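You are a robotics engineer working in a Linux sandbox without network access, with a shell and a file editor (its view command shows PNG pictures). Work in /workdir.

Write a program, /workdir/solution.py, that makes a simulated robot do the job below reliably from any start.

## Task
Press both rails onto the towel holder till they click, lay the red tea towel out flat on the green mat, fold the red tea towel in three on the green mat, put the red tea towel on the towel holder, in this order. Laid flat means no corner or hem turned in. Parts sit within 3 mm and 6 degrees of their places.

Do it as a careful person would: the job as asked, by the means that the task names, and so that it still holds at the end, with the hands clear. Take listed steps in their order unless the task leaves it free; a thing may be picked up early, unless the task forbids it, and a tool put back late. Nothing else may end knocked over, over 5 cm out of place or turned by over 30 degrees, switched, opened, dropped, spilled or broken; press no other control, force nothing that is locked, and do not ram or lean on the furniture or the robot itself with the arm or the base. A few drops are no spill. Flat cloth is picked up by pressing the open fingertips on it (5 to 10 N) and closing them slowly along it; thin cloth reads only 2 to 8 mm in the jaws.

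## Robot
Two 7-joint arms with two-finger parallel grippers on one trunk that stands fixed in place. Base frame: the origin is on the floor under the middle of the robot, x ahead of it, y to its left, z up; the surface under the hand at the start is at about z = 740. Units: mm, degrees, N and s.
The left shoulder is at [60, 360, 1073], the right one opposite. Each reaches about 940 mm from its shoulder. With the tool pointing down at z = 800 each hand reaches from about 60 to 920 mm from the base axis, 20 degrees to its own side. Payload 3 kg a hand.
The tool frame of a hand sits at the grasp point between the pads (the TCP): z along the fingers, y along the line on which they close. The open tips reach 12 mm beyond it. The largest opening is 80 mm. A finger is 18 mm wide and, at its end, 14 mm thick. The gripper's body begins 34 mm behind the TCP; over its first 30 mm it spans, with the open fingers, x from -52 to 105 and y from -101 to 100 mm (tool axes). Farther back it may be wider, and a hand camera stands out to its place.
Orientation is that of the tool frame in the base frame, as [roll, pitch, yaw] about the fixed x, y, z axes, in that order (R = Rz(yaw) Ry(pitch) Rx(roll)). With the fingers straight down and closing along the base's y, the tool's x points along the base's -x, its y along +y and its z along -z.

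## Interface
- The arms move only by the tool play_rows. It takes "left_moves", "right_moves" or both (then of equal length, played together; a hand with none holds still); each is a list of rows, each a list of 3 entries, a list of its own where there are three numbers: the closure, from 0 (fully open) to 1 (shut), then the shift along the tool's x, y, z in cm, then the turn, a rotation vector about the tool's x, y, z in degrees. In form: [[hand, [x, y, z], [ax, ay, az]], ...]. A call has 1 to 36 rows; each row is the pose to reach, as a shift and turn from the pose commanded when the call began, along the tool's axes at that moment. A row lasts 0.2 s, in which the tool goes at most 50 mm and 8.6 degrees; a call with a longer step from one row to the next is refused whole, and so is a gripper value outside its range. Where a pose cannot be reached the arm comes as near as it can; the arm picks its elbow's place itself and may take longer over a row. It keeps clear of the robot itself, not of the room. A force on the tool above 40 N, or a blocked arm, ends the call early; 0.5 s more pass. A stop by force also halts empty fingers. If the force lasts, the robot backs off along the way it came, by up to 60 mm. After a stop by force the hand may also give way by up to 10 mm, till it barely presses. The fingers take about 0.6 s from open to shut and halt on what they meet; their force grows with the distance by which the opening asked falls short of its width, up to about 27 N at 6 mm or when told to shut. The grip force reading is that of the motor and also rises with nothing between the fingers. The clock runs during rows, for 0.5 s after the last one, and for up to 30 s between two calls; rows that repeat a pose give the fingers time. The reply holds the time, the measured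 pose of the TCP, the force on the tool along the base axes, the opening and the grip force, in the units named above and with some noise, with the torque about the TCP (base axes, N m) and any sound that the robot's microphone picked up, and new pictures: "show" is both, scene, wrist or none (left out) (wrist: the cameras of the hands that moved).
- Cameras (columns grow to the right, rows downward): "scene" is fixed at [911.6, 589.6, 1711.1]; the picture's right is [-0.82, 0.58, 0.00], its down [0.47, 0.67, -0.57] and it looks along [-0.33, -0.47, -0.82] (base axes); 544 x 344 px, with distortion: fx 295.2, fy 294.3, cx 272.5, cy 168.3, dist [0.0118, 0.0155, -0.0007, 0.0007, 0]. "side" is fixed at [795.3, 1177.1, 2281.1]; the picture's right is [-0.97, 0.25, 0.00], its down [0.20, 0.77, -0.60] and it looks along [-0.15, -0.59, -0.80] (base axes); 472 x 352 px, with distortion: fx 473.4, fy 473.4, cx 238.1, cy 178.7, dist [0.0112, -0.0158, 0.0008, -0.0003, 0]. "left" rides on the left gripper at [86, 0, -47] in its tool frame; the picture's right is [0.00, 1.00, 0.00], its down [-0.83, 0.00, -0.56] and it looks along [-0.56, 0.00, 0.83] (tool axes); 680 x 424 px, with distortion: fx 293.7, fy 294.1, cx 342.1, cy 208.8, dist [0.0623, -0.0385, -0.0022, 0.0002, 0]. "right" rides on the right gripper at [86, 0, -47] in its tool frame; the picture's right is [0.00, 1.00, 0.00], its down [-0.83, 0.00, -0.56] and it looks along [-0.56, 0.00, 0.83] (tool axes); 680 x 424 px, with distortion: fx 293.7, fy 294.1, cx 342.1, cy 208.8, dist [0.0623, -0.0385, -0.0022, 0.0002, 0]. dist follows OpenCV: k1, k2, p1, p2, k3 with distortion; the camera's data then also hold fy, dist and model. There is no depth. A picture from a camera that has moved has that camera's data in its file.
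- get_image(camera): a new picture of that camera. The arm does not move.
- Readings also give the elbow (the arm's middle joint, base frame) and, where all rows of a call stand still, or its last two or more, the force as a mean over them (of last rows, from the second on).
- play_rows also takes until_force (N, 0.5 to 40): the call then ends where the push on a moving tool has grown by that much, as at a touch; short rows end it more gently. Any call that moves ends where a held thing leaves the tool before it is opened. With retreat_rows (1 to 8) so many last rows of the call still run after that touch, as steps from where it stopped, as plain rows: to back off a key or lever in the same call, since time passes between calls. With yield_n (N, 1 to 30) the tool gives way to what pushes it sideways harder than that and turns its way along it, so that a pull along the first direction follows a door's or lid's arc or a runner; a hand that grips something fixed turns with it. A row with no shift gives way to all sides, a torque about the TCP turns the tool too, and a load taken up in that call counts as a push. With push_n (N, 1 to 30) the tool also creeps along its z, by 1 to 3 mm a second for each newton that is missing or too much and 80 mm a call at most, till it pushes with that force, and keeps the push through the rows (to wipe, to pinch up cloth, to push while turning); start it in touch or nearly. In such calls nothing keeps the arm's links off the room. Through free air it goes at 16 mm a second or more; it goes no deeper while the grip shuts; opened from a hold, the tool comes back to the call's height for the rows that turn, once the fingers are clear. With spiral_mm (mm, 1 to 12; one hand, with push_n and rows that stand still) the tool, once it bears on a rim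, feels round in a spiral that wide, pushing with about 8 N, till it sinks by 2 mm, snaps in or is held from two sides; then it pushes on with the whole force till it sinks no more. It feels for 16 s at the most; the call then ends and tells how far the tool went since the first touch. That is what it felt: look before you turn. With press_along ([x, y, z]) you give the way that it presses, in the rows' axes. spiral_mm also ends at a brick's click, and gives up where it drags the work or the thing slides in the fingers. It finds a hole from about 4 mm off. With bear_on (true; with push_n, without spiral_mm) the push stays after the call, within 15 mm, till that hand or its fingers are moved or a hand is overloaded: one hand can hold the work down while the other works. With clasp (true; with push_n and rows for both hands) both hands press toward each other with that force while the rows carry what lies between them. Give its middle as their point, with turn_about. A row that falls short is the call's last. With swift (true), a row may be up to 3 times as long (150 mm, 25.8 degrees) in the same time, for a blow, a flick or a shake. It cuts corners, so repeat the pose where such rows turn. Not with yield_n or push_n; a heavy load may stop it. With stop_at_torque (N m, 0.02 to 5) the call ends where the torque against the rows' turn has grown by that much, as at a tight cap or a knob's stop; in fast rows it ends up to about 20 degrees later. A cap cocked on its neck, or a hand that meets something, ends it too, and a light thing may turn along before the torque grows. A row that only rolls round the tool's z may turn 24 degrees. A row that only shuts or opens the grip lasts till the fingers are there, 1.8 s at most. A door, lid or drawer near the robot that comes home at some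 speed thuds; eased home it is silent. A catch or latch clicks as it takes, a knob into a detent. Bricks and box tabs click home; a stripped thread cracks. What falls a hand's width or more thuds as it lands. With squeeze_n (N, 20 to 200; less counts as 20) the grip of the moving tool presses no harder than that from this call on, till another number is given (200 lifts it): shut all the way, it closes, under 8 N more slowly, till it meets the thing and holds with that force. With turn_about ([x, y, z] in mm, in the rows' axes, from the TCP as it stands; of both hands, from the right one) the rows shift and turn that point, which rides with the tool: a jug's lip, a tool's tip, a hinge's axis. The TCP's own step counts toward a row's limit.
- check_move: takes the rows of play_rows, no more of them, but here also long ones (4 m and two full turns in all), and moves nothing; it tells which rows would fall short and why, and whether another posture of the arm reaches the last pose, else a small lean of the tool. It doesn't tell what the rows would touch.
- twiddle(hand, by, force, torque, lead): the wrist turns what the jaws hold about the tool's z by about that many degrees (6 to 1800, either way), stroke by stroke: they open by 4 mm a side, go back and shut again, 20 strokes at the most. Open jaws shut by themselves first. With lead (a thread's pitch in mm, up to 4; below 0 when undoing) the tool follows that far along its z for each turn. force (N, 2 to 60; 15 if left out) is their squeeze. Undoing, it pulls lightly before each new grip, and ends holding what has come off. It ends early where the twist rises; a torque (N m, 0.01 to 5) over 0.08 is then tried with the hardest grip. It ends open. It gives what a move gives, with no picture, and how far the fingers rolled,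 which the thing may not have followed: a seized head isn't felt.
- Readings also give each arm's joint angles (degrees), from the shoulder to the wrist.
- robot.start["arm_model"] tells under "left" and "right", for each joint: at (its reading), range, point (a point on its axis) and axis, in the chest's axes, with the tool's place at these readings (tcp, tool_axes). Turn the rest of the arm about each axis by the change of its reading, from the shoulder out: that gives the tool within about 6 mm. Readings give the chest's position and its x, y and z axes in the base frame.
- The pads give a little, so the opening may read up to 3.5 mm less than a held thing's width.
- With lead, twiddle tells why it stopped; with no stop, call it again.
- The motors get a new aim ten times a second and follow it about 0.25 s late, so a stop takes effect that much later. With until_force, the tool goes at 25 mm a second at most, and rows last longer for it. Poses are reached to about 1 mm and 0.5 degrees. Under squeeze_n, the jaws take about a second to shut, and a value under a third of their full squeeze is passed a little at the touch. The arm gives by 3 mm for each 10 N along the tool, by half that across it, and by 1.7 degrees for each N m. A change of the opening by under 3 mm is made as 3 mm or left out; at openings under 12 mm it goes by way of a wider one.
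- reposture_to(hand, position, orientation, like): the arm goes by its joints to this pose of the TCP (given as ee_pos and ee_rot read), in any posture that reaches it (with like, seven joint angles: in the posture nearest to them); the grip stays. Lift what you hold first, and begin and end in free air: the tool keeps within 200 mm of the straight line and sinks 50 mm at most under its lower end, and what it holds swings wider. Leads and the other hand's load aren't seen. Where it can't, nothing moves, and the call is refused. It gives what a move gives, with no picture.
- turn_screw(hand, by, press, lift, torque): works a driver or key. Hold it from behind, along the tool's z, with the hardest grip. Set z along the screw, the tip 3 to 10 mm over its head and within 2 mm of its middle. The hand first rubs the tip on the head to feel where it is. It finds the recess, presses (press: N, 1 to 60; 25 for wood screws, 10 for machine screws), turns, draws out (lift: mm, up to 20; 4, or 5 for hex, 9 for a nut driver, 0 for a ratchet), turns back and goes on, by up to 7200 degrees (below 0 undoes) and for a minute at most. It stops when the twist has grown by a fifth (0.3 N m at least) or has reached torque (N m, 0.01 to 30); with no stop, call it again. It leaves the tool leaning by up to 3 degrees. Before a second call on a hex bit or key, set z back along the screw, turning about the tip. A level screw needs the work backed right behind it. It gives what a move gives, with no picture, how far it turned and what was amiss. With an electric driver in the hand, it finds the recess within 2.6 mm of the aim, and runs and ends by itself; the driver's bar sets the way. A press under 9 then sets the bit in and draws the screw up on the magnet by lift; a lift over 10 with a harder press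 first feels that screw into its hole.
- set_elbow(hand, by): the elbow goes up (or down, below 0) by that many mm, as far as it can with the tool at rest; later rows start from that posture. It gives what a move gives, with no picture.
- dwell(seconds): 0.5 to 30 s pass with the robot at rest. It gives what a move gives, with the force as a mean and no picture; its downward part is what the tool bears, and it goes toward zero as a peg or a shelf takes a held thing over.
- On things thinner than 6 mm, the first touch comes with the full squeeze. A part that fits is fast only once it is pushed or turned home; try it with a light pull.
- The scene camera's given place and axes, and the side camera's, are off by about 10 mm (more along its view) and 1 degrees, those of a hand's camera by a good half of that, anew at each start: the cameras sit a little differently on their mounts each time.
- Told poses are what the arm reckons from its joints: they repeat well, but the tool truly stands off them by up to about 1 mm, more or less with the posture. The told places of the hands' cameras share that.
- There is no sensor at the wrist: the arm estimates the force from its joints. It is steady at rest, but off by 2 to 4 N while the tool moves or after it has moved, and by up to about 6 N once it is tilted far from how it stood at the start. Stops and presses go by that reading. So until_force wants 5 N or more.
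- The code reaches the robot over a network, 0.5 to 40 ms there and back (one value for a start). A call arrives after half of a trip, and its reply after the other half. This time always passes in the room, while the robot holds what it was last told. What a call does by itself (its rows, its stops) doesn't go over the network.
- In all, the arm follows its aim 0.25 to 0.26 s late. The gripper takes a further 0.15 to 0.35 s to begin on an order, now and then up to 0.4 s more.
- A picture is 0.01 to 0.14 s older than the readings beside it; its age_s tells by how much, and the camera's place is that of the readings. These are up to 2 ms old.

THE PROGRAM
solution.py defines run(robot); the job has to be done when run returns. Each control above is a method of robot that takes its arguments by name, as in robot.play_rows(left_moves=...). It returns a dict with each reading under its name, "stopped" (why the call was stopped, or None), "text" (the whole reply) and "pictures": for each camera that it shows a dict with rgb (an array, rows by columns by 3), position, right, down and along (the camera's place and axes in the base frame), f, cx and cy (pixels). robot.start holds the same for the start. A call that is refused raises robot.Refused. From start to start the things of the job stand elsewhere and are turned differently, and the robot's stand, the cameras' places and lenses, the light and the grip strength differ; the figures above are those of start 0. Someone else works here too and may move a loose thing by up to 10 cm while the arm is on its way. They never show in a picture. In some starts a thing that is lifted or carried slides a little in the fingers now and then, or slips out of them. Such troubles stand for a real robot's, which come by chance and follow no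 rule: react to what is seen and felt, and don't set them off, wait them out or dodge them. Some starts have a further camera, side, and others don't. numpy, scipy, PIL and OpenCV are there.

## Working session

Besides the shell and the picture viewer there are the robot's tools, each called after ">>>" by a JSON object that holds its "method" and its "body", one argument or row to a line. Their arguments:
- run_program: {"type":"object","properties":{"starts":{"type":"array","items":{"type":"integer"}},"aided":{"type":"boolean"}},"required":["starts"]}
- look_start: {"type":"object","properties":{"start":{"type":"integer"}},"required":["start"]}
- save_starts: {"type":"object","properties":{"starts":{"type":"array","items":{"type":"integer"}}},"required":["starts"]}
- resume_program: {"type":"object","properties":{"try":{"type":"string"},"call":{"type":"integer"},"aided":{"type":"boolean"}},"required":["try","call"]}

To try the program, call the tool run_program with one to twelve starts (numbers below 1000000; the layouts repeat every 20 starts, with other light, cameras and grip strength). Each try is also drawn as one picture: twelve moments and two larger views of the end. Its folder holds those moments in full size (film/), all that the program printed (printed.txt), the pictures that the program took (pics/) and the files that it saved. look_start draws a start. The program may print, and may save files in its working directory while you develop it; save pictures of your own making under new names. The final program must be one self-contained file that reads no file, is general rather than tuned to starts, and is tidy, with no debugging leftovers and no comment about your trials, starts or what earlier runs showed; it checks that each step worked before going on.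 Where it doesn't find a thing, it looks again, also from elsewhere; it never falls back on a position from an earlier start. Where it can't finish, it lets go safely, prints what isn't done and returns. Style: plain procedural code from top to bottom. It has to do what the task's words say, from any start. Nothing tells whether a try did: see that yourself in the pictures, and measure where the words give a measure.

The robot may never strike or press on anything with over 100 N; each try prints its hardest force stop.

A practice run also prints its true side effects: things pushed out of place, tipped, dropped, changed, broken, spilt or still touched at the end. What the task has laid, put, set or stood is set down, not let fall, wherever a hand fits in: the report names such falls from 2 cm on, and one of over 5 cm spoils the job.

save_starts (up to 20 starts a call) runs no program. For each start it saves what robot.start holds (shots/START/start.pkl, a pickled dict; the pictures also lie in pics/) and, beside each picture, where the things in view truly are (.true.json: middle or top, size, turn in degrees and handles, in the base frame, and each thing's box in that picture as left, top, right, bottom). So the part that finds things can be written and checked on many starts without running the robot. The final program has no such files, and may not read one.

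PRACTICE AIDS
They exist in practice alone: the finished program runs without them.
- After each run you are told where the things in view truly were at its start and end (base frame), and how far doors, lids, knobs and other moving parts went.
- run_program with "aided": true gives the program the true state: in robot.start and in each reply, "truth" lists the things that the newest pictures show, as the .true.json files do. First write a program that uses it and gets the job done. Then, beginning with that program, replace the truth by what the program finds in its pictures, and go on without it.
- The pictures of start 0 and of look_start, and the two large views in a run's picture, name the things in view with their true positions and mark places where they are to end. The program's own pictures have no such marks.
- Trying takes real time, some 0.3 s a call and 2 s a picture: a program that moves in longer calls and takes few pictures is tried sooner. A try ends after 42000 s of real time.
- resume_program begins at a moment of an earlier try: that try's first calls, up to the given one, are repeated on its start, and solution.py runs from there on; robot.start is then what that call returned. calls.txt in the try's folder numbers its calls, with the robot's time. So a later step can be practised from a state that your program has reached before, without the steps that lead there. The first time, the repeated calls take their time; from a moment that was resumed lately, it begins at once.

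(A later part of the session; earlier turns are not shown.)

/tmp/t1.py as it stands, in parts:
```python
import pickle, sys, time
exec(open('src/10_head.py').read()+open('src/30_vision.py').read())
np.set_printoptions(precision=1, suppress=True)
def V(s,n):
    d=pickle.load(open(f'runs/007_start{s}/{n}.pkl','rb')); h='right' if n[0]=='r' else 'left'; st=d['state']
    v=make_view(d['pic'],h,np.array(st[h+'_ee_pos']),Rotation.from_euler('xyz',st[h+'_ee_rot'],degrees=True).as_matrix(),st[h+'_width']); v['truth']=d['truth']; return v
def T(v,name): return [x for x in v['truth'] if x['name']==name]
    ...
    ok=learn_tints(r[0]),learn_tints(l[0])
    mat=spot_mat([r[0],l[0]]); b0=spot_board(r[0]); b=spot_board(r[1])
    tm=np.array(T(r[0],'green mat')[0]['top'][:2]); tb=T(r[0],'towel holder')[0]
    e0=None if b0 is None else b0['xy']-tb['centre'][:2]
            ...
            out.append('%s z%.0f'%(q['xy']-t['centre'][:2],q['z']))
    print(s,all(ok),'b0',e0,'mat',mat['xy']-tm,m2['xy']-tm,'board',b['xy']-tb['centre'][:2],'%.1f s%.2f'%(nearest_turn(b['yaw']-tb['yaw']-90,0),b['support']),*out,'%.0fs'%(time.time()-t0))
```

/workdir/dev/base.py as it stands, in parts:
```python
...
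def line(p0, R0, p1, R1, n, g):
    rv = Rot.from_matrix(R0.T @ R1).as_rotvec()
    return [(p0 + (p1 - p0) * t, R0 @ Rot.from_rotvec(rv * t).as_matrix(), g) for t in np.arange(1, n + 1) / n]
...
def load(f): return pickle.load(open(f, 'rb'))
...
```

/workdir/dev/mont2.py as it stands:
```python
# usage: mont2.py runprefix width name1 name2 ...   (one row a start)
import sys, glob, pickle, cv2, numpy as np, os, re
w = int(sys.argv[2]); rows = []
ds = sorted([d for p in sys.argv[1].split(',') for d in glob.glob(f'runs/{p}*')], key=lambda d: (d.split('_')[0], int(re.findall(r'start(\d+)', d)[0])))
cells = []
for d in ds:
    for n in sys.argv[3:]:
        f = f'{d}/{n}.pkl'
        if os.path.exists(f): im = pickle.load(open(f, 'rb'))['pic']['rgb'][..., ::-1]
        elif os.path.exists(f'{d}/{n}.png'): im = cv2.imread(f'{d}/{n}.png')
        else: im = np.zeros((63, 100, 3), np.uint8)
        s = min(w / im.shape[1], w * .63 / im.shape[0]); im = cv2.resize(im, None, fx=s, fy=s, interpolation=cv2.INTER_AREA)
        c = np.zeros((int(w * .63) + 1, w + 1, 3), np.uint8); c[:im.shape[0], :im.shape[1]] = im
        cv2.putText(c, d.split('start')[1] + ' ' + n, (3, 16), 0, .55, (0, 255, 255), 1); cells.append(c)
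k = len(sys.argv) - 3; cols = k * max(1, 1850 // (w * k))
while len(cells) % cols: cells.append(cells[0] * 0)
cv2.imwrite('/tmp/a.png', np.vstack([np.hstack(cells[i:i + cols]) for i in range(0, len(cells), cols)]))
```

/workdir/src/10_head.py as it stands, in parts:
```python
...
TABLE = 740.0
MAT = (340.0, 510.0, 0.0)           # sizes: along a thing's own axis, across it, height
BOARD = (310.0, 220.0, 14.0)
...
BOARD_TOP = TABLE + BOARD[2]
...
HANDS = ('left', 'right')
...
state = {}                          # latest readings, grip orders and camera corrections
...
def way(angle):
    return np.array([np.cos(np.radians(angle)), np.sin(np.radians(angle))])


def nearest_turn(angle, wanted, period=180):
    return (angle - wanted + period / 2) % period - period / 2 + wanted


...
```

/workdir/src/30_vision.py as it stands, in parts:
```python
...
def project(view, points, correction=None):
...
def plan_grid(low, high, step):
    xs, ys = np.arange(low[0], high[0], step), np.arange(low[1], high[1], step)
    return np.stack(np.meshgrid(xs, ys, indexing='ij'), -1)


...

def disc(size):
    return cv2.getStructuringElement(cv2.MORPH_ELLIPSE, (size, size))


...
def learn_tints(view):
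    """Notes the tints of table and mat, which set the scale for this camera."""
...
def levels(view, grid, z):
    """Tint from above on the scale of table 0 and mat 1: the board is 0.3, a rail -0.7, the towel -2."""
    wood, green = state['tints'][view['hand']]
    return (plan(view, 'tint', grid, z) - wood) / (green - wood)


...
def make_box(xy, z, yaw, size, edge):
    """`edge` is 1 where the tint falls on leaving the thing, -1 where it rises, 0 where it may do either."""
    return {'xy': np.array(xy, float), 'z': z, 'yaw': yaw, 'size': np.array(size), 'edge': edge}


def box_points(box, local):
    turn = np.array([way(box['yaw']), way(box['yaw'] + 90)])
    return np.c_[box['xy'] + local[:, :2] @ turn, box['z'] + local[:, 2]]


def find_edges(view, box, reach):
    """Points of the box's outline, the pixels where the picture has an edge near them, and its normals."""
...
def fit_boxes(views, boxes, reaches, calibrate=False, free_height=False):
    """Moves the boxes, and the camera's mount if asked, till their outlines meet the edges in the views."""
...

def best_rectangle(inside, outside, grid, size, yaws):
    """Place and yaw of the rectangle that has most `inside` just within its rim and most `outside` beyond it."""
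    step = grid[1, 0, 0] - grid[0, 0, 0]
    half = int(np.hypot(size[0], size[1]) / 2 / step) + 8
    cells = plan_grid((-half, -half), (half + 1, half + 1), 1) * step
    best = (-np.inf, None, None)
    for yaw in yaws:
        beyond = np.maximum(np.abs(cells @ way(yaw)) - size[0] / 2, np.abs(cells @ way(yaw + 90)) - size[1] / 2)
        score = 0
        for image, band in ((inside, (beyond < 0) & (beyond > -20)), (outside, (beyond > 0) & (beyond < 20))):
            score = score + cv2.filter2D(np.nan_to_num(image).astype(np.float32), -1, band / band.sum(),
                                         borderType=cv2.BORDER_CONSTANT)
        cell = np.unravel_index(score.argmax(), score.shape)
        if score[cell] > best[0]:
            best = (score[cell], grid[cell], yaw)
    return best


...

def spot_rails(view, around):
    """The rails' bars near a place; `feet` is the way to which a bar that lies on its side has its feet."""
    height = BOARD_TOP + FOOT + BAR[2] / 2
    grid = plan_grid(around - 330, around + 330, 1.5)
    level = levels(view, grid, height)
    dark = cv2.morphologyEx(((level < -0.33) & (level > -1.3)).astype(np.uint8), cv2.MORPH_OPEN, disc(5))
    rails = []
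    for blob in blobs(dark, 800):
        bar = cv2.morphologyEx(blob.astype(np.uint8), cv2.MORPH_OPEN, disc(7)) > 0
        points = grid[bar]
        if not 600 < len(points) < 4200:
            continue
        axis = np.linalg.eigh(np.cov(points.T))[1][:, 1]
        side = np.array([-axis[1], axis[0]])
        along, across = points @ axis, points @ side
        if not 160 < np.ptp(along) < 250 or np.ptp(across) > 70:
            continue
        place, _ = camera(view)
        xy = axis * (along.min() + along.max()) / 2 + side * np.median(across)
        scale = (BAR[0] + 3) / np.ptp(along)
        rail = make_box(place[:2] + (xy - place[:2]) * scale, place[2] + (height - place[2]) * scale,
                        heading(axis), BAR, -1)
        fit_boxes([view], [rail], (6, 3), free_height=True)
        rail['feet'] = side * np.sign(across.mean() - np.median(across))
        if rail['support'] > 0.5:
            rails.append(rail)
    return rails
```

View /tmp/a.png

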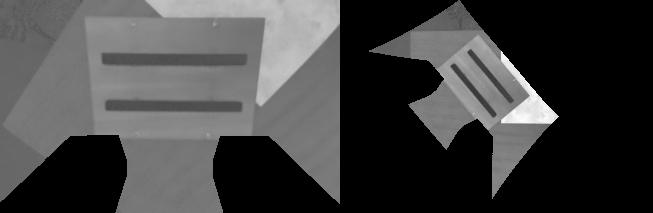

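```bash
cd /workdir; python3 - <<'E'
p='src/30_vision.py'; s=open(p).read()
a=s.index('def best_rectangle'); b=s.index('def spot_rails')
s=s[:a]+'''def best_rectangle(image, contrast, grid, size, yaws):
    """Share of its rim that shows, place and yaw of the rectangle at whose rim the image falls off most evenly."""
    step = grid[1, 0, 0] - grid[0, 0, 0]
    slope = np.nan_to_num(2 * np.array(np.gradient(image)))
    slope = (slope / np.maximum(np.hypot(*slope), contrast)).astype(np.float32)
    half = int(np.hypot(size[0], size[1]) / 2 / step) + 2
    cells = plan_grid((-half, -half), (half + 1, half + 1), 1) * step
    best = (-np.inf, None, None)
    for yaw in yaws:
        along, across = cells @ way(yaw), cells @ way(yaw + 90)
        past_end, past_side = np.abs(along) - size[0] / 2, np.abs(across) - size[1] / 2
        rim = np.abs(np.maximum(past_end, past_side)) < step
        outward = np.where((past_end > past_side)[..., None], np.sign(along)[..., None] * way(yaw),
                           np.sign(across)[..., None] * way(yaw + 90))
        score = -sum(cv2.filter2D(slope[k], -1, outward[..., k] * rim / rim.sum(), borderType=cv2.BORDER_CONSTANT)
                     for k in (0, 1))
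        cell = np.unravel_index(score.argmax(), score.shape)
        if score[cell] > best[0]:
            best = (score[cell], grid[cell], yaw)
    return best


def spot_mat(views):
    grid = plan_grid((150, -650), (950, 650), 6)
    green = np.fmax.reduce([np.clip(levels(view, grid, TABLE), 0.45, 0.8) for view in views])
    score, xy, yaw = best_rectangle(cv2.blur(green, (3, 3)), 0.15, grid, MAT, np.arange(-20, 21, 2.0))
    return make_box(xy, TABLE, yaw, MAT, 1) if score > 0.3 else None


def spot_board(view):
    grid = plan_grid((150, -900), (1000, 350), 4)
    level = levels(view, grid, BOARD_TOP)
    rails, green = (cv2.dilate(mask.astype(np.uint8), disc(3)) > 0 for mask in (level < -0.4, level > 0.65))
    level[green], level[rails] = 0, np.nan
    score, xy, yaw = best_rectangle(cv2.blur(level, (3, 3)), 0.08, grid, BOARD, np.arange(0, 180, 3.0))
    state['dbg'] = score
    return make_box(xy, BOARD_TOP - BOARD[2] / 2, yaw, BOARD, 0) if score > 0.25 else None


'''+s[b:]
s=s.replace("cv2.blur(green, (3, 3))","smooth(green)").replace("cv2.blur(level, (3, 3))","smooth(level)")
s=s.replace("def disc(size):",'''def smooth(image):
    return cv2.GaussianBlur(image, (3, 3), 0)


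def disc(size):''')
open(p,'w').write(s)
t=open('/tmp/t1.py').read().replace("b0=spot_board(r[0]); b=spot_board(r[1])","b0=spot_board(r[0]); s0=state['dbg']; b=spot_board(r[1]); s1=state['dbg']").replace("'b0',e0,","'b0',e0,'%.2f %.2f'%(s0,s1),")
open('/tmp/t1.py','w').write(t)
E
python3 /tmp/t1.py 2>&1 | tail -30
```

```text
0 True b0 [-2.  7.] 0.83 0.68 mat [3.3 1.1] [ 3.5 -0.1] board [1.2 0.7] -0.6 s0.60 [1.2 1.1] z792 [-17.4  -6.7] z750 [-42.2   2.5] z722 2s
1 True b0 [-2.  3.] 0.77 0.64 mat [-1.7  1.8] [0.9 2.5] board [-1.2  1.2] 0.5 s0.65 1s
3 True b0 [-1.  1.] 0.70 0.75 mat [ 3.6 -0. ] [0.3 1.6] board [0.2 1.6] -0.5 s0.70 [-0.8  0.4] z792 [0.5 2.4] z793 [-25.7 -13.7] z744 [-17.9  29.3] z713 1s
6 True b0 [-1. -5.] 0.87 0.82 mat [-0.7 -0.1] [ 2.  -1.3] board [-0.4 -0.5] -0.2 s0.68 1s
8 True b0 [-3.  6.] 0.89 0.87 mat [-0.8  0.3] [-0.5 -1.1] board [-0.6 -1. ] 0.4 s0.65 1s
11 True b0 [-6.  6.] 0.83 0.74 mat [ 1.2 -1. ] [-1.5  0.2] board [-0.2 -0.5] -0.8 s0.69 [-0.8 -1. ] z792 [-0.2 -0.8] z791 [-35.1 -21.8] z731 [  7.4 -33.8] z739 1s
12 True b0 [ 4. -3.] 0.90 0.57 mat [1.4 0.5] [-0.8  1. ] board [ 0.5 -0.8] -0.1 s0.59 [ 1.  -0.4] z793 [ 0.7 -0.2] z792 [-11.6  54.8] z684 2s
14 True b0 [5. 0.] 0.71 0.71 mat [0.3 0.4] [-0.1 -1.1] board [-0.4 -1.1] -0.4 s0.78 1s
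16 True b0 [-4. -2.] 0.70 0.84 mat [1.8 0.7] [2.8 1.5] board [-0.9  0.1] -0.0 s0.69 [0.5 0.5] z790 [0.1 1.8] z792 [  1.2 -12.9] z753 2s
17 True b0 [ 2. -4.] 0.92 0.70 mat [-1.1  0.7] [-1.3  2.2] board [-1.1  0.2] -0.4 s0.82 [-0.7  0.5] z792 [-1.9  0.3] z792 [ 28.  -28.1] z727 [-11.9 -20.2] z753 1s
18 True b0 [ 5. -8.] 0.77 0.66 mat [-0.4 -0.3] [-2.8  1. ] board [-0.6 -1.3] -0.1 s0.82 [-0.1 -0.5] z793 [-0.8 -0.7] z792 [  4.2 -28.9] z746 [-49.7 -24.5] z706 1s
19 True b0 [-1. 11.] 0.73 0.77 mat [ 0.6 -0.9] [-0.6 -1.2] board [ 0.1 -2.7] -0.1 s0.63 [ 0.4 -0.5] z792 [ 0.7 -2.2] z792 1s
```

```bash
cd /workdir; cat > /tmp/t2.py <<'E'
exec(open('/tmp/t1.py').read().split('for s in')[0])
ims=[]
for s in (0,3,19):
    state.update(mount={h:np.zeros(6) for h in HANDS},tints={})
    r=[V(s,n) for n in ('r0','r1','r2')]; l=[V(s,n) for n in ('l0','l1','l2')]
    learn_tints(r[0]),learn_tints(l[0])
    mat=spot_mat([r[0],l[0]]); b=spot_board(r[1])
    fit_boxes(r,[mat,b],(16,8,4,4),calibrate=True); print(state['mount']['right'], [v['age_s'] for v in r], mat['yaw'])
    for v in r:
        im=np.array(v['rgb'][...,::-1])
        for bx in (mat,b):
            loc,pix,n=find_edges(v,bx,4)
            if not len(loc): continue
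            sh=project(v,box_points(bx,loc)); e=np.sum((pix-sh)*n,1)
            for p,q in zip(sh,sh+n*e[:,None]*10): cv2.line(im,tuple(p.astype(int)),tuple(q.astype(int)),(0,255,255),1); cv2.circle(im,tuple(p.astype(int)),1,(0,0,255),-1)
        ims.append(cv2.resize(im,(560,350)))
cv2.imwrite('/tmp/a.png',np.vstack([np.hstack(ims[i:i+3]) for i in (0,3,6)]))
E
python3 /tmp/t2.py
```

```text
[ 2.2 -6.1  7.8  0.7  0.9 -0.2] [0.105, 0.105, 0.121] -0.20889020827503818
[-0.8  4.8 -5.6 -0.   0.1  0.1] [0.024, 0.038, 0.046] -0.20418504427933495
[-6.3  1.2  1.6  0.1  0.7  0.2] [0.091, 0.103, 0.113] 0.019644593104774056
```

View /tmp/a.png

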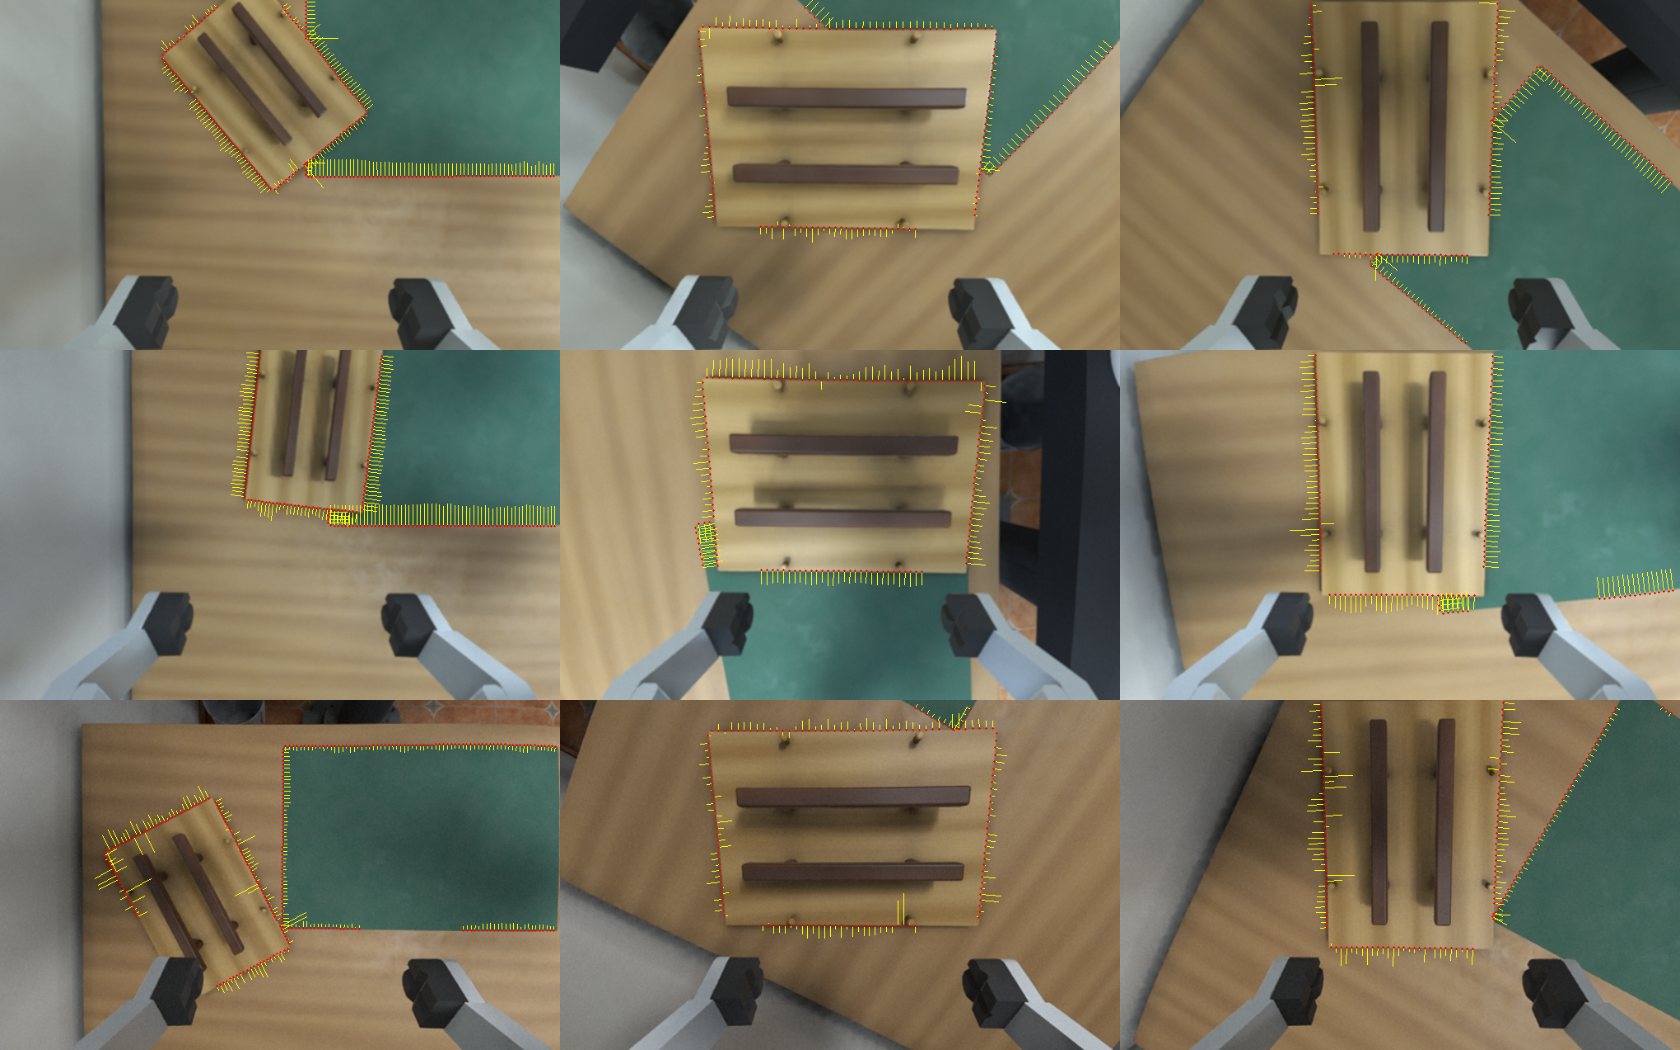

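```bash
cd /workdir; cat > /tmp/t3.py <<'E'
import sys
src=open('/tmp/t1.py').read().split('for s in')[0]
src=src.replace("open('src/30_vision.py').read()","open('src/30_vision.py').read().replace('x[10::5]]','(x[10::5]-BIAS[:len(boxes)])*W]').replace(\"loss='cauchy'\",\"loss='soft_l1'\")")
exec(src)
for W,BIAS in ((1,np.array([0,0.])),(300,np.array([0,0.])),(300,np.array([-.4,.4])),(300,np.array([-.4,0.]))):
  E=[];F=[];L=[]
  for s in (0,1,3,6,8,11,12,14,16,17,18,19):
    state.update(mount={h:np.zeros(6) for h in HANDS},tints={})
    r=[V(s,n) for n in ('r0','r1','r2')]; l=[V(s,n) for n in ('l0','l1','l2')]
    learn_tints(r[0]),learn_tints(l[0])
    mat=spot_mat([r[0],l[0]]); b=spot_board(r[1])
    tm=np.array(T(r[0],'green mat')[0]['top'][:2]); tb=T(r[0],'towel holder')[0]
    fit_boxes(r,[mat,b],(16,8,4),calibrate=True)
    m2=dict(mat); fit_boxes(l,[m2],(16,8,4),calibrate=True)
    res=[]
    for bx in (mat,b):
        e=np.concatenate([np.sum((pix-project(v,box_points(bx,loc)))*n,1) for v in r for loc,pix,n in [find_edges(v,bx,4)]]); res+= [np.median(e),np.median(abs(e-np.median(e)))]
    E.append(np.r_[mat['xy']-tm,m2['xy']-tm,b['xy']-tb['centre'][:2],nearest_turn(b['yaw']-tb['yaw']-90,0)]); F.append(res)
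  np.set_printoptions(precision=2)
  print(W,BIAS,'mean',np.mean(E,0),'rms',np.sqrt(np.mean(np.square(E),0)),'res',np.mean(F,0))
E
python3 /tmp/t3.py
```

```text
1 [0. 0.] mean [ 0.46  0.78  0.15  0.41 -0.15 -0.32 -0.15] rms [1.67 1.93 1.78 1.37 0.72 1.15 0.4 ] res [-0.73  0.17  0.89  0.32]
300 [0. 0.] mean [-1.01  1.37  0.38 -0.34 -0.12 -0.1  -0.02] rms [2.39 1.96 1.95 1.3  0.78 1.09 0.49] res [-0.2   0.23  0.32  0.47]
300 [-0.4  0.4] mean [-0.33  0.94  0.3  -0.1  -0.13 -0.22 -0.09] rms [0.96 1.51 1.79 1.23 0.73 1.13 0.34] res [-0.49  0.16  0.56  0.38]
300 [-0.4  0. ] mean [-0.57  1.01  0.3  -0.1  -0.12 -0.15 -0.06] rms [1.58 1.99 1.79 1.23 0.74 1.09 0.4 ] res [-0.53  0.19  0.28  0.46]
```

```bash
cd /workdir; for s in 0 1 6 12; do echo "== $s"; cut -c1-230 runs/007_start$s/printed.txt | head -11; done; grep -v '^left\|^right\|^chest' runs/007_start0/text.txt | cut -c1-400
```

```text
== 0
   12.4 [452.8, -307.1, 792.6] [-1.6, -0.4, -1.0] 18.2  []
   14.3 [411.3, -258.5, 812.8] [-0.8, 1.1, -1.5] 18.2  []
   16.3 [411.4, -257.6, 792.7] [-1.8, -0.9, -1.6] 18.2 stopped in row 6 (right hand): the force on the tool changed by as much as was asked; the  []
   33.4 [413.1, -256.7, 791.7] [-8.3, 5.3, 5.2] 18.2  []
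   40.2 [498.6, -362.7, 792.9] [-1.2, 0.6, -0.2] 18.2  []
   42.1 [540.7, -411.9, 813.1] [-1.5, -0.1, -0.8] 18.2  []
   43.4 [540.9, -411.9, 806.9] [-2.0, 0.7, 0.3] 18.2 stopped in row 4 (right hand): the force on the tool changed by as much as was asked; the  []
   48.4 [541.0, -413.1, 800.0] [-1.6, 0.5, -1.8] 18.2 stopped in row 5 (right hand): it sank and bears again, or is held from two sides; the com []
[([474.0, -336.0, 754.0], 128.0), ([412.0, -257.0, 778.0], 128.0), ([537.0, -416.0, 786.0], 129.0)]
   56.8 [411.7, -291.3, 793.1] [-1.7, 4.0, -0.5] 18.2  []
   58.1 [411.3, -327.1, 794.0] [-1.9, 7.0, 0.4] 18.2  []
== 1
   12.2 [666.8, -175.3, 793.1] [0.7, 0.4, 1.1] 18.0  []
   13.9 [707.1, -123.7, 812.4] [0.6, -0.9, 0.0] 18.0  []
   15.2 [707.2, -124.4, 806.4] [0.8, -1.2, 1.9] 18.0 stopped in row 4 (right hand): the force on the tool changed by as much as was asked; the  []
   18.4 [706.9, -125.5, 793.0] [-0.2, -0.2, 2.6] 18.0 stopped in row 5 (right hand): it sank and bears again, or is held from two sides; the com []
   25.0 [621.2, -231.1, 792.8] [1.3, -0.6, 0.4] 18.0  []
   26.9 [580.8, -281.2, 813.1] [1.5, 0.0, -0.7] 18.0  []
   28.8 [580.7, -281.2, 794.0] [2.3, -1.3, 0.5] 18.0 stopped in row 6 (right hand): the force on the tool changed by as much as was asked; the  []
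   36.0 [577.3, -282.4, 792.7] [1.6, 0.2, 0.5] 18.0 stopped in row 5 (right hand): it sank and bears again, or is held from two sides; the com []
[([641.0, -205.0, 754.0], -129.0), ([577.0, -282.0, 778.0], -129.0), ([704.0, -128.0, 778.0], -129.0)]
   44.6 [707.1, -155.7, 792.6] [1.3, 3.6, 1.0] 18.0  []
   45.9 [708.3, -195.5, 792.8] [1.4, 3.1, -0.1] 18.0  []
== 6
   12.4 [582.6, -379.7, 792.8] [0.2, -0.3, -1.5] 18.0  []
   14.3 [519.5, -387.2, 812.9] [1.2, -0.7, -2.2] 18.0  []
   16.2 [518.9, -387.0, 794.2] [-0.9, 0.8, 2.0] 18.0 stopped in row 6 (right hand): the force on the tool changed by as much as was asked; the  []
   23.2 [518.3, -390.3, 792.8] [-3.0, 0.7, -2.1] 18.0 stopped in row 5 (right hand): it sank and bears again, or is held from two sides; the com []
   29.1 [654.9, -371.1, 792.3] [1.0, -0.3, -0.6] 18.0  []
   31.0 [719.5, -361.9, 813.3] [0.0, -0.2, -2.7] 18.0  []
   32.5 [720.0, -362.3, 806.0] [1.4, -0.5, -1.4] 18.0 stopped in row 4 (right hand): the force on the tool changed by as much as was asked; the  []
   37.5 [716.6, -363.6, 792.1] [0.6, -0.2, -0.4] 18.0 stopped in row 5 (right hand): it sank and bears again, or is held from two sides; the com []
[([618.0, -378.0, 754.0], 7.0), ([717.0, -366.0, 778.0], 7.0), ([519.0, -391.0, 778.0], 7.0)]
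   46.0 [518.8, -421.3, 793.0] [-1.3, 3.1, -0.3] 18.0  []
   47.4 [518.2, -458.2, 793.1] [-1.1, 0.6, -2.0] 18.0  []
== 12
   12.1 [531.6, -320.7, 792.2] [-2.0, -0.3, -0.6] 18.0  []
   14.0 [478.3, -284.7, 812.6] [-1.8, -1.4, 0.2] 18.0  []
   16.1 [479.0, -284.9, 793.3] [-0.9, -1.6, 4.4] 18.0 stopped in row 6 (right hand): the force on the tool changed by as much as was asked; the  []
   23.2 [478.9, -287.9, 792.2] [0.8, -0.4, 0.7] 18.0 stopped in row 5 (right hand): it sank and bears again, or is held from two sides; the com []
   29.9 [592.0, -361.3, 793.7] [-1.5, -1.9, 2.8] 18.0  []
   31.6 [645.8, -397.7, 812.2] [-0.8, -1.2, -2.6] 18.0  []
   33.0 [646.2, -397.5, 806.0] [-0.3, -1.1, -1.1] 18.0 stopped in row 4 (right hand): the force on the tool changed by as much as was asked; the  []
   46.7 [638.4, -404.5, 794.6] [8.2, 0.1, 5.4] 18.0  []
[([560.0, -343.0, 754.0], 142.0), ([482.0, -281.0, 778.0], 142.0), ([639.0, -404.0, 779.0], 142.0)]
   56.0 [478.9, -318.4, 794.2] [0.0, 3.6, 0.4] 18.0  []
   57.3 [478.5, -354.4, 794.0] [1.4, 5.4, 1.1] 18.0  []
time_s: 33.4
the right tool went since the first touch: [1.5, 1.1, -1.0]
```

```bash
cd /workdir; ls runs/005_start0 runs/006_start7 | tr '\n' ' '; sed -n '/^def run/,$p' runs/005_start0/solution.py; sed -n '/^def run/,$p' runs/006_start7/solution.py
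```

```text
runs/005_start0: a.pkl b0.pkl b1.pkl c0.pkl c1.pkl calls.txt film film.png pics printed.txt solution.py  runs/006_start7: calls.txt e0.pkl film film.png g.pkl h.pkl p0.pkl pics printed.txt solution.py def run(robot):
  try:
    note(robot.start)
    T = thing(robot.start, 'red tea towel')[0]; M = thing(robot.start, 'green mat')[0]
    c = np.array(T['centre']); m = np.array(M['top']); xmin = m[0] - 205
    xw = min(m[0], 520)
    move(robot, left=over(c, 0, 300), step=48)
    pts = cloth_points(snap(robot, 'left', 'a')['pictures']['left'], xmin)
    c = pts.mean(0); far = pts[np.argmax(np.linalg.norm(pts - c, axis=1) + .3 * (pts[:, 1] - c[1]))]
    tip, d = tip_of(pts, unit(far - c))
    if not pinch(robot, 'left', tip + d * 40, nearest_yaw(ang(d), -30), width=45): return
    p, R = pose('left')
    path(robot, left=[(p + [0, 0, 150], R), ([xw, 150, 1270], down(-90, -30)), ([xw, -20, 1270], down(-90, -30)), ([xw, 500, 860], down(-90))], step=45)
    grab_tip(robot, 'right', np.array([xw, 130]), np.array([0, -1.]), 80, 'b', xmin)
    release(robot, 'left')
    p, R = pose('right')
    path(robot, right=[(p + [0, 0, 100], R), ([xw, 220, 1280], down(70, -35)), ([xw, 220, 1290], down(70, -35)), ([xw, -250, 900], down(90))],
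         left=[([xw, 550, 1000], down(-80, 30), 0)] * 4, step=45)
    grab_tip(robot, 'left', np.array([xw, 150]), np.array([0, 1.]), -80, 'c', xmin)
    p, R = pose('left'); q, Q = pose('right')
    yc = m[1] + 150; w = 220
    def both(x, z, w, a=90): return ([x, yc + w, z], down(-a)), ([x, yc - w, z], down(a))
    L, Rr = zip(((p + [0, 0, 80], R), (q, Q)), both(m[0] + 60, 1060, w - 30), both(m[0] + 140, 1060, w))
    r = path(robot, left=L, right=Rr, step=40, hold=2); print(r['left_contact_force'], r['right_contact_force'], r['left_width'], r['right_width'])
    towel(robot, 'd')
    L, Rr = zip(both(m[0] - 110, 800, w), both(m[0] - 140, 765, w))
    r = path(robot, left=L, right=Rr, step=35)
    release(robot, 'left')
    move(robot, left=(*over([m[0], yc + 70], 0, 380), 0), step=48)
    T = towel(robot, 'e', 'left'); C = np.array(T['own_corners'])[:, :2]
    q, Q = pose('right'); a = np.argmin(np.linalg.norm(C - q[:2], axis=1))
    D = C[[3, 2, 1, 0][a]]
    grab_tip(robot, 'left', D, 10., -20, 'f', xmin)
    p, R = pose('left'); yc = m[1] + 80; w = 195
    L, Rr = zip(((p + [0, 0, 80], R), (q + [0, 0, 80], Q)), both(m[0] + 60, 1080, w - 30, 45), both(m[0] + 160, 1060, w, 45))
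    r = path(robot, left=L, right=Rr, step=40, hold=2); print(r['left_contact_force'], r['right_contact_force'], r['left_width'], r['right_width'])
    towel(robot, 'g')
    L, Rr = zip(both(m[0] - 85, 790, w, 45), both(m[0] - 115, 758, w, 45))
    r = path(robot, left=L, right=Rr, step=35)
    release(robot, 'left'); release(robot, 'right')
    move(robot, left=(*over([m[0], yc], 0, 380), 0), right=([m[0]-50, -350, 1000], down(0)), step=48)
    towel(robot, 'h', 'left')
  except SystemExit: print('gave up')
def run(robot):
    note(robot.start); G['right'] = 1
    m = np.array([570, 45.])
    for k, (w, inset, n) in enumerate([(50, 40, 6), (65, 45, 8), (80, 50, 10)]):
        T = towel(robot, 'e%d' % k, 'left'); C = np.array(T['own_corners'])[:, :2]
        d = unit(unit(C[2] - C[3]) + unit(C[0] - C[3]))
        t = S['r']['time_s']
        ok = pinch(robot, 'left', C[3] + d * inset, nearest_yaw(ang(d), 0), width=w, n=n)
        print(w, inset, S['r']['time_s'] - t, S['r']['text'][:300])
        snap(robot, 'left', 'p%d' % k)
        if ok: break
        release(robot, 'left')
    def both(x, z, w, a=90): return ([x, yc + w, z], down(-a)), ([x, yc - w, z], down(a))
    p, R = pose('left'); q, Q = pose('right'); yc = m[1] + 120; w = 190
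    L, Rr = zip(((p + [0, 0, 80], R), (q + [0, 0, 80], Q)), both(m[0] + 60, 1080, w - 30, 45), both(m[0] + 160, 1060, w, 45))
    r = path(robot, left=L, right=Rr, step=40, hold=2); print(r['left_contact_force'], r['right_contact_force'], r['left_width'], r['right_width'])
    towel(robot, 'g')
    L, Rr = zip(both(m[0] - 85, 790, w, 45), both(m[0] - 115, 758, w, 45))
    r = path(robot, left=L, right=Rr, step=35)
    release(robot, 'left'); release(robot, 'right')
    move(robot, left=(*over([m[0], yc], 0, 380), 0), right=([m[0]-50, -350, 1000], down(0)), step=48)
    towel(robot, 'h', 'left')
```

```bash
cd /workdir; python3 dev/mont2.py 005 300 a b0 b1 c0 c1 e; grep -A14 '^def grab_tip' runs/005_start0/solution.py
```

```text
def grab_tip(robot, h, guess, away, want, name, xmin, inset=35):
    for k in range(2):
        move(robot, **{h: (*over(guess, want, 280), 0)}, step=48)
        r = snap(robot, h, name + str(k))
        pts = cloth_points(r['pictures'][h], xmin)
        if np.ndim(away) == 0: pts = pts[np.linalg.norm(pts - guess, axis=1) < 90]; aw = dirv(away)
        else: aw = away
        tip, d = tip_of(pts, aw)
        T = thing(r, 'red tea towel')[0]; C = np.array(T['own_corners'])
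        print(name, 'tip', tip.round(), 'dir %.0f' % ang(d), 'true corner dist', np.linalg.norm(C[:, :2] - tip, axis=1).round(), T['lies_open'])
        if pinch(robot, h, tip + d * (inset + 8 * k), nearest_yaw(ang(d), want)): return True
        release(robot, h)
    raise SystemExit
def run(robot):
  try:
```

View /tmp/a.png

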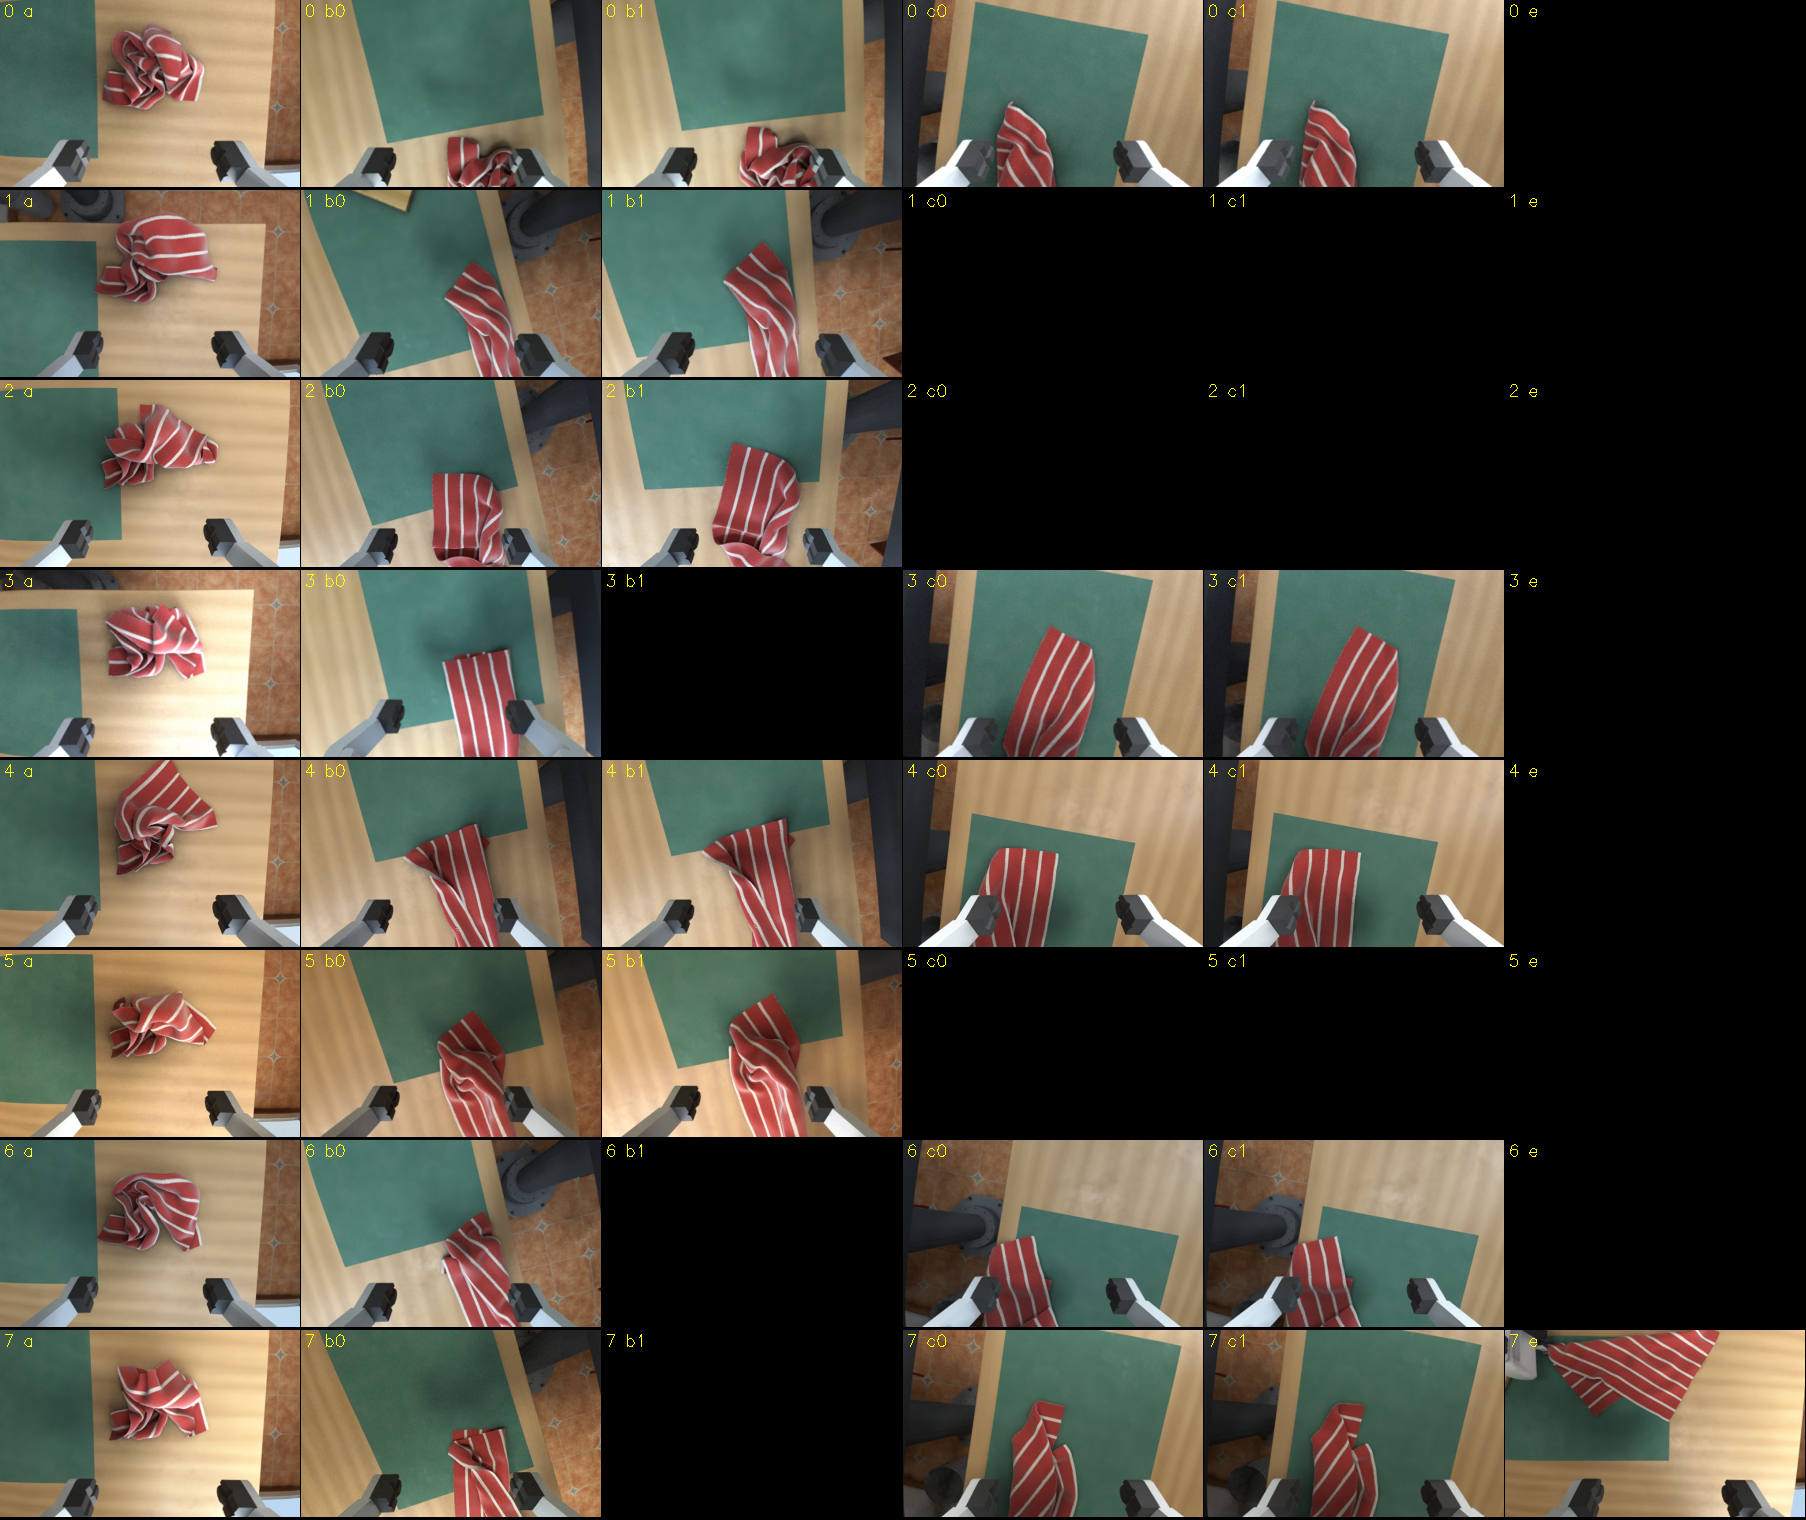

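```bash
cd /workdir; python3 - <<'E'
import json,glob,numpy as np
for s in range(20):
    th={}
    for f in glob.glob(f'shots/{s}/pics/*.true.json'):
        for t in json.load(open(f))['things']: th.setdefault(t['name']+('_g' if 'top' in t and t['name']!='green mat' else ''),t)
    m=np.array(th['green mat']['top'][:2]); h=th['towel holder']; c=np.array(h['centre'][:2]); a=(h['yaw']+90+90)%180-90
    u=np.array([np.cos(np.radians(a)),np.sin(np.radians(a))])
    dl=min(np.linalg.norm(c+k*130*u-[60,360]) for k in (1,-1))
    print(s,'mat',m.astype(int),'holder-mat',(c-m).astype(int),'axis',int(a),'Lreach',int(dl),'towel-mat',(np.array(th['red tea towel']['centre'][:2])-m).astype(int))
E
```

```text
0 mat [470  -5] holder-mat [   6 -330] axis 40 Lreach 799 towel-mat [-28 372]
1 mat [620  45] holder-mat [  24 -248] axis -39 Lreach 681 towel-mat [-123  381]
2 mat [570 -55] holder-mat [ -26 -308] axis -89 Lreach 764 towel-mat [-39 324]
3 mat [470  45] holder-mat [ -19 -290] axis -6 Lreach 646 towel-mat [-101  414]
4 mat [ 470 -105] holder-mat [  33 -332] axis -17 Lreach 823 towel-mat [-19 376]
5 mat [520 -55] holder-mat [   7 -333] axis 86 Lreach 780 towel-mat [-25 387]
6 mat [ 620 -105] holder-mat [  -1 -270] axis -83 Lreach 813 towel-mat [  0 379]
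7 mat [570  45] holder-mat [  13 -349] axis -30 Lreach 726 towel-mat [-12 388]
8 mat [ 620 -105] holder-mat [ -19 -277] axis -6 Lreach 836 towel-mat [-52 361]
9 mat [ 470 -105] holder-mat [  31 -276] axis 19 Lreach 845 towel-mat [-57 375]
10 mat [520 -55] holder-mat [  17 -385] axis -57 Lreach 801 towel-mat [-71 320]
11 mat [ 470 -105] holder-mat [ -14 -345] axis 69 Lreach 818 towel-mat [-86 433]
12 mat [470  45] holder-mat [  92 -386] axis 56 Lreach 825 towel-mat [-68 329]
13 mat [520  -5] holder-mat [   4 -311] axis 75 Lreach 742 towel-mat [-64 340]
14 mat [ 620 -105] holder-mat [  73 -291] axis -17 Lreach 879 towel-mat [-81 375]
15 mat [470  -5] holder-mat [ -21 -410] axis -4 Lreach 808 towel-mat [-86 422]
16 mat [ 470 -105] holder-mat [ -24 -409] axis -2 Lreach 906 towel-mat [-52 378]
17 mat [ 470 -105] holder-mat [  78 -363] axis -82 Lreach 842 towel-mat [-33 410]
18 mat [420 -55] holder-mat [  29 -325] axis 61 Lreach 772 towel-mat [-115  364]
19 mat [570 -55] holder-mat [ 117 -408] axis 28 Lreach 1021 towel-mat [-17 383]
```

```bash
cd /workdir; df -h . | tail -1; python3 - <<'E'
import pickle,numpy as np
for s in (0,5,11,19):
    d=pickle.load(open(f'shots/{s}/start.pkl','rb'))
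    print(s,d['chest position'],d['arm_model']['left']['joints'][1] if 'joints' in d['arm_model']['left'] else d['arm_model']['left'].keys(), np.round(d['left_ee_pos']),np.round(d['right_ee_pos']))
print([k for k in d]); print([j['range'] for j in d['arm_model']['left']['joints']])
E
grep -rh -o "heard[^\\]*" runs/007_start*/printed.txt | sort | uniq -c | head
```

```text
/dev/vda        252G  1.9G   80G   3% /
0 [0.1, 0.1, 1073.1] dict_keys(['at', 'range', 'point', 'axis', 'slides', 'tcp', 'tool_axes']) [ 462.  274. 1094.] [ 579. -228. 1046.]
5 [-0.1, -0.0, 1072.9] dict_keys(['at', 'range', 'point', 'axis', 'slides', 'tcp', 'tool_axes']) [ 657.  216. 1006.] [ 576. -288.  987.]
11 [0.1, -0.2, 1072.9] dict_keys(['at', 'range', 'point', 'axis', 'slides', 'tcp', 'tool_axes']) [ 667.  113. 1027.] [ 410. -324. 1048.]
19 [0.1, -0.0, 1073.2] dict_keys(['at', 'range', 'point', 'axis', 'slides', 'tcp', 'tool_axes']) [ 618.  153. 1062.] [ 583. -246. 1075.]
['stopped', 'text', 'time_s', 'left_ee_pos', 'left_ee_rot', 'left_contact_force', 'left_wrist_torque', 'left_width', 'left_grip_force', 'left_joint angles', 'left_elbow', 'right_ee_pos', 'right_ee_rot', 'right_contact_force', 'right_wrist_torque', 'right_width', 'right_grip_force', 'right_joint angles', 'right_elbow', 'chest position', 'chest axes', 'pictures', 'arm_model']Traceback (most recent call last):
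  File "<stdin>", line 5, in <module>
KeyError: 'joints'
```

```bash
cd /workdir; python3 - <<'E'
import pickle,numpy as np
d=pickle.load(open(f'shots/0/start.pkl','rb'))
for h in ('left','right'):
  m=d['arm_model'][h]
  for k in ('at','range','point','axis','tcp'): print(k,np.round(m[k],2).tolist())
E
grep -rh "snap" runs/007_start*/*.txt | head -2 | cut -c1-300
```

```text
at [4.77, -25.11, 6.63, 140.79, 3.12, 64.14, 9.39]
range [[-164.0, 164.0], [-99.0, 99.0], [-164.0, 164.0], [6.0, 174.0], [-164.0, 164.0], [-33.0, 179.0], [-209.0, 119.0]]
point [[60.0, 360.0, 0.0], [60.0, 360.0, 0.0], [-73.6, 371.2, 286.1], [-0.5, 355.5, 320.9], [375.2, 288.6, 228.0], [375.2, 288.6, 228.0], [462.2, 274.2, 121.1]]
axis [[0.0, 0.0, -1.0], [0.08, 1.0, 0.0], [0.42, -0.04, -0.91], [0.19, 0.98, 0.05], [-0.89, 0.15, 0.44], [0.16, 0.99, -0.0], [-0.0, 0.0, 1.0]]
tcp [462.3, 274.2, 21.1]
at [9.92, -0.53, 4.29, 123.11, 0.05, 57.41, 14.14]
range [[-164.0, 164.0], [-99.0, 99.0], [-164.0, 164.0], [6.0, 174.0], [-164.0, 164.0], [-33.0, 179.0], [-209.0, 119.0]]
point [[60.0, -360.0, 0.0], [60.0, -360.0, 0.0], [57.1, -360.5, 316.0], [137.1, -340.3, 316.8], [493.9, -250.1, 179.5], [493.9, -250.1, 179.5], [579.2, -228.5, 72.6]]
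axis [[0.0, 0.0, 1.0], [-0.17, 0.99, 0.0], [-0.01, -0.0, 1.0], [-0.25, 0.97, -0.0], [0.82, 0.21, -0.54], [-0.24, 0.97, 0.0], [0.0, 0.0, -1.0]]
tcp [579.3, -228.5, -27.4]
heard: snap
heard: snap
```

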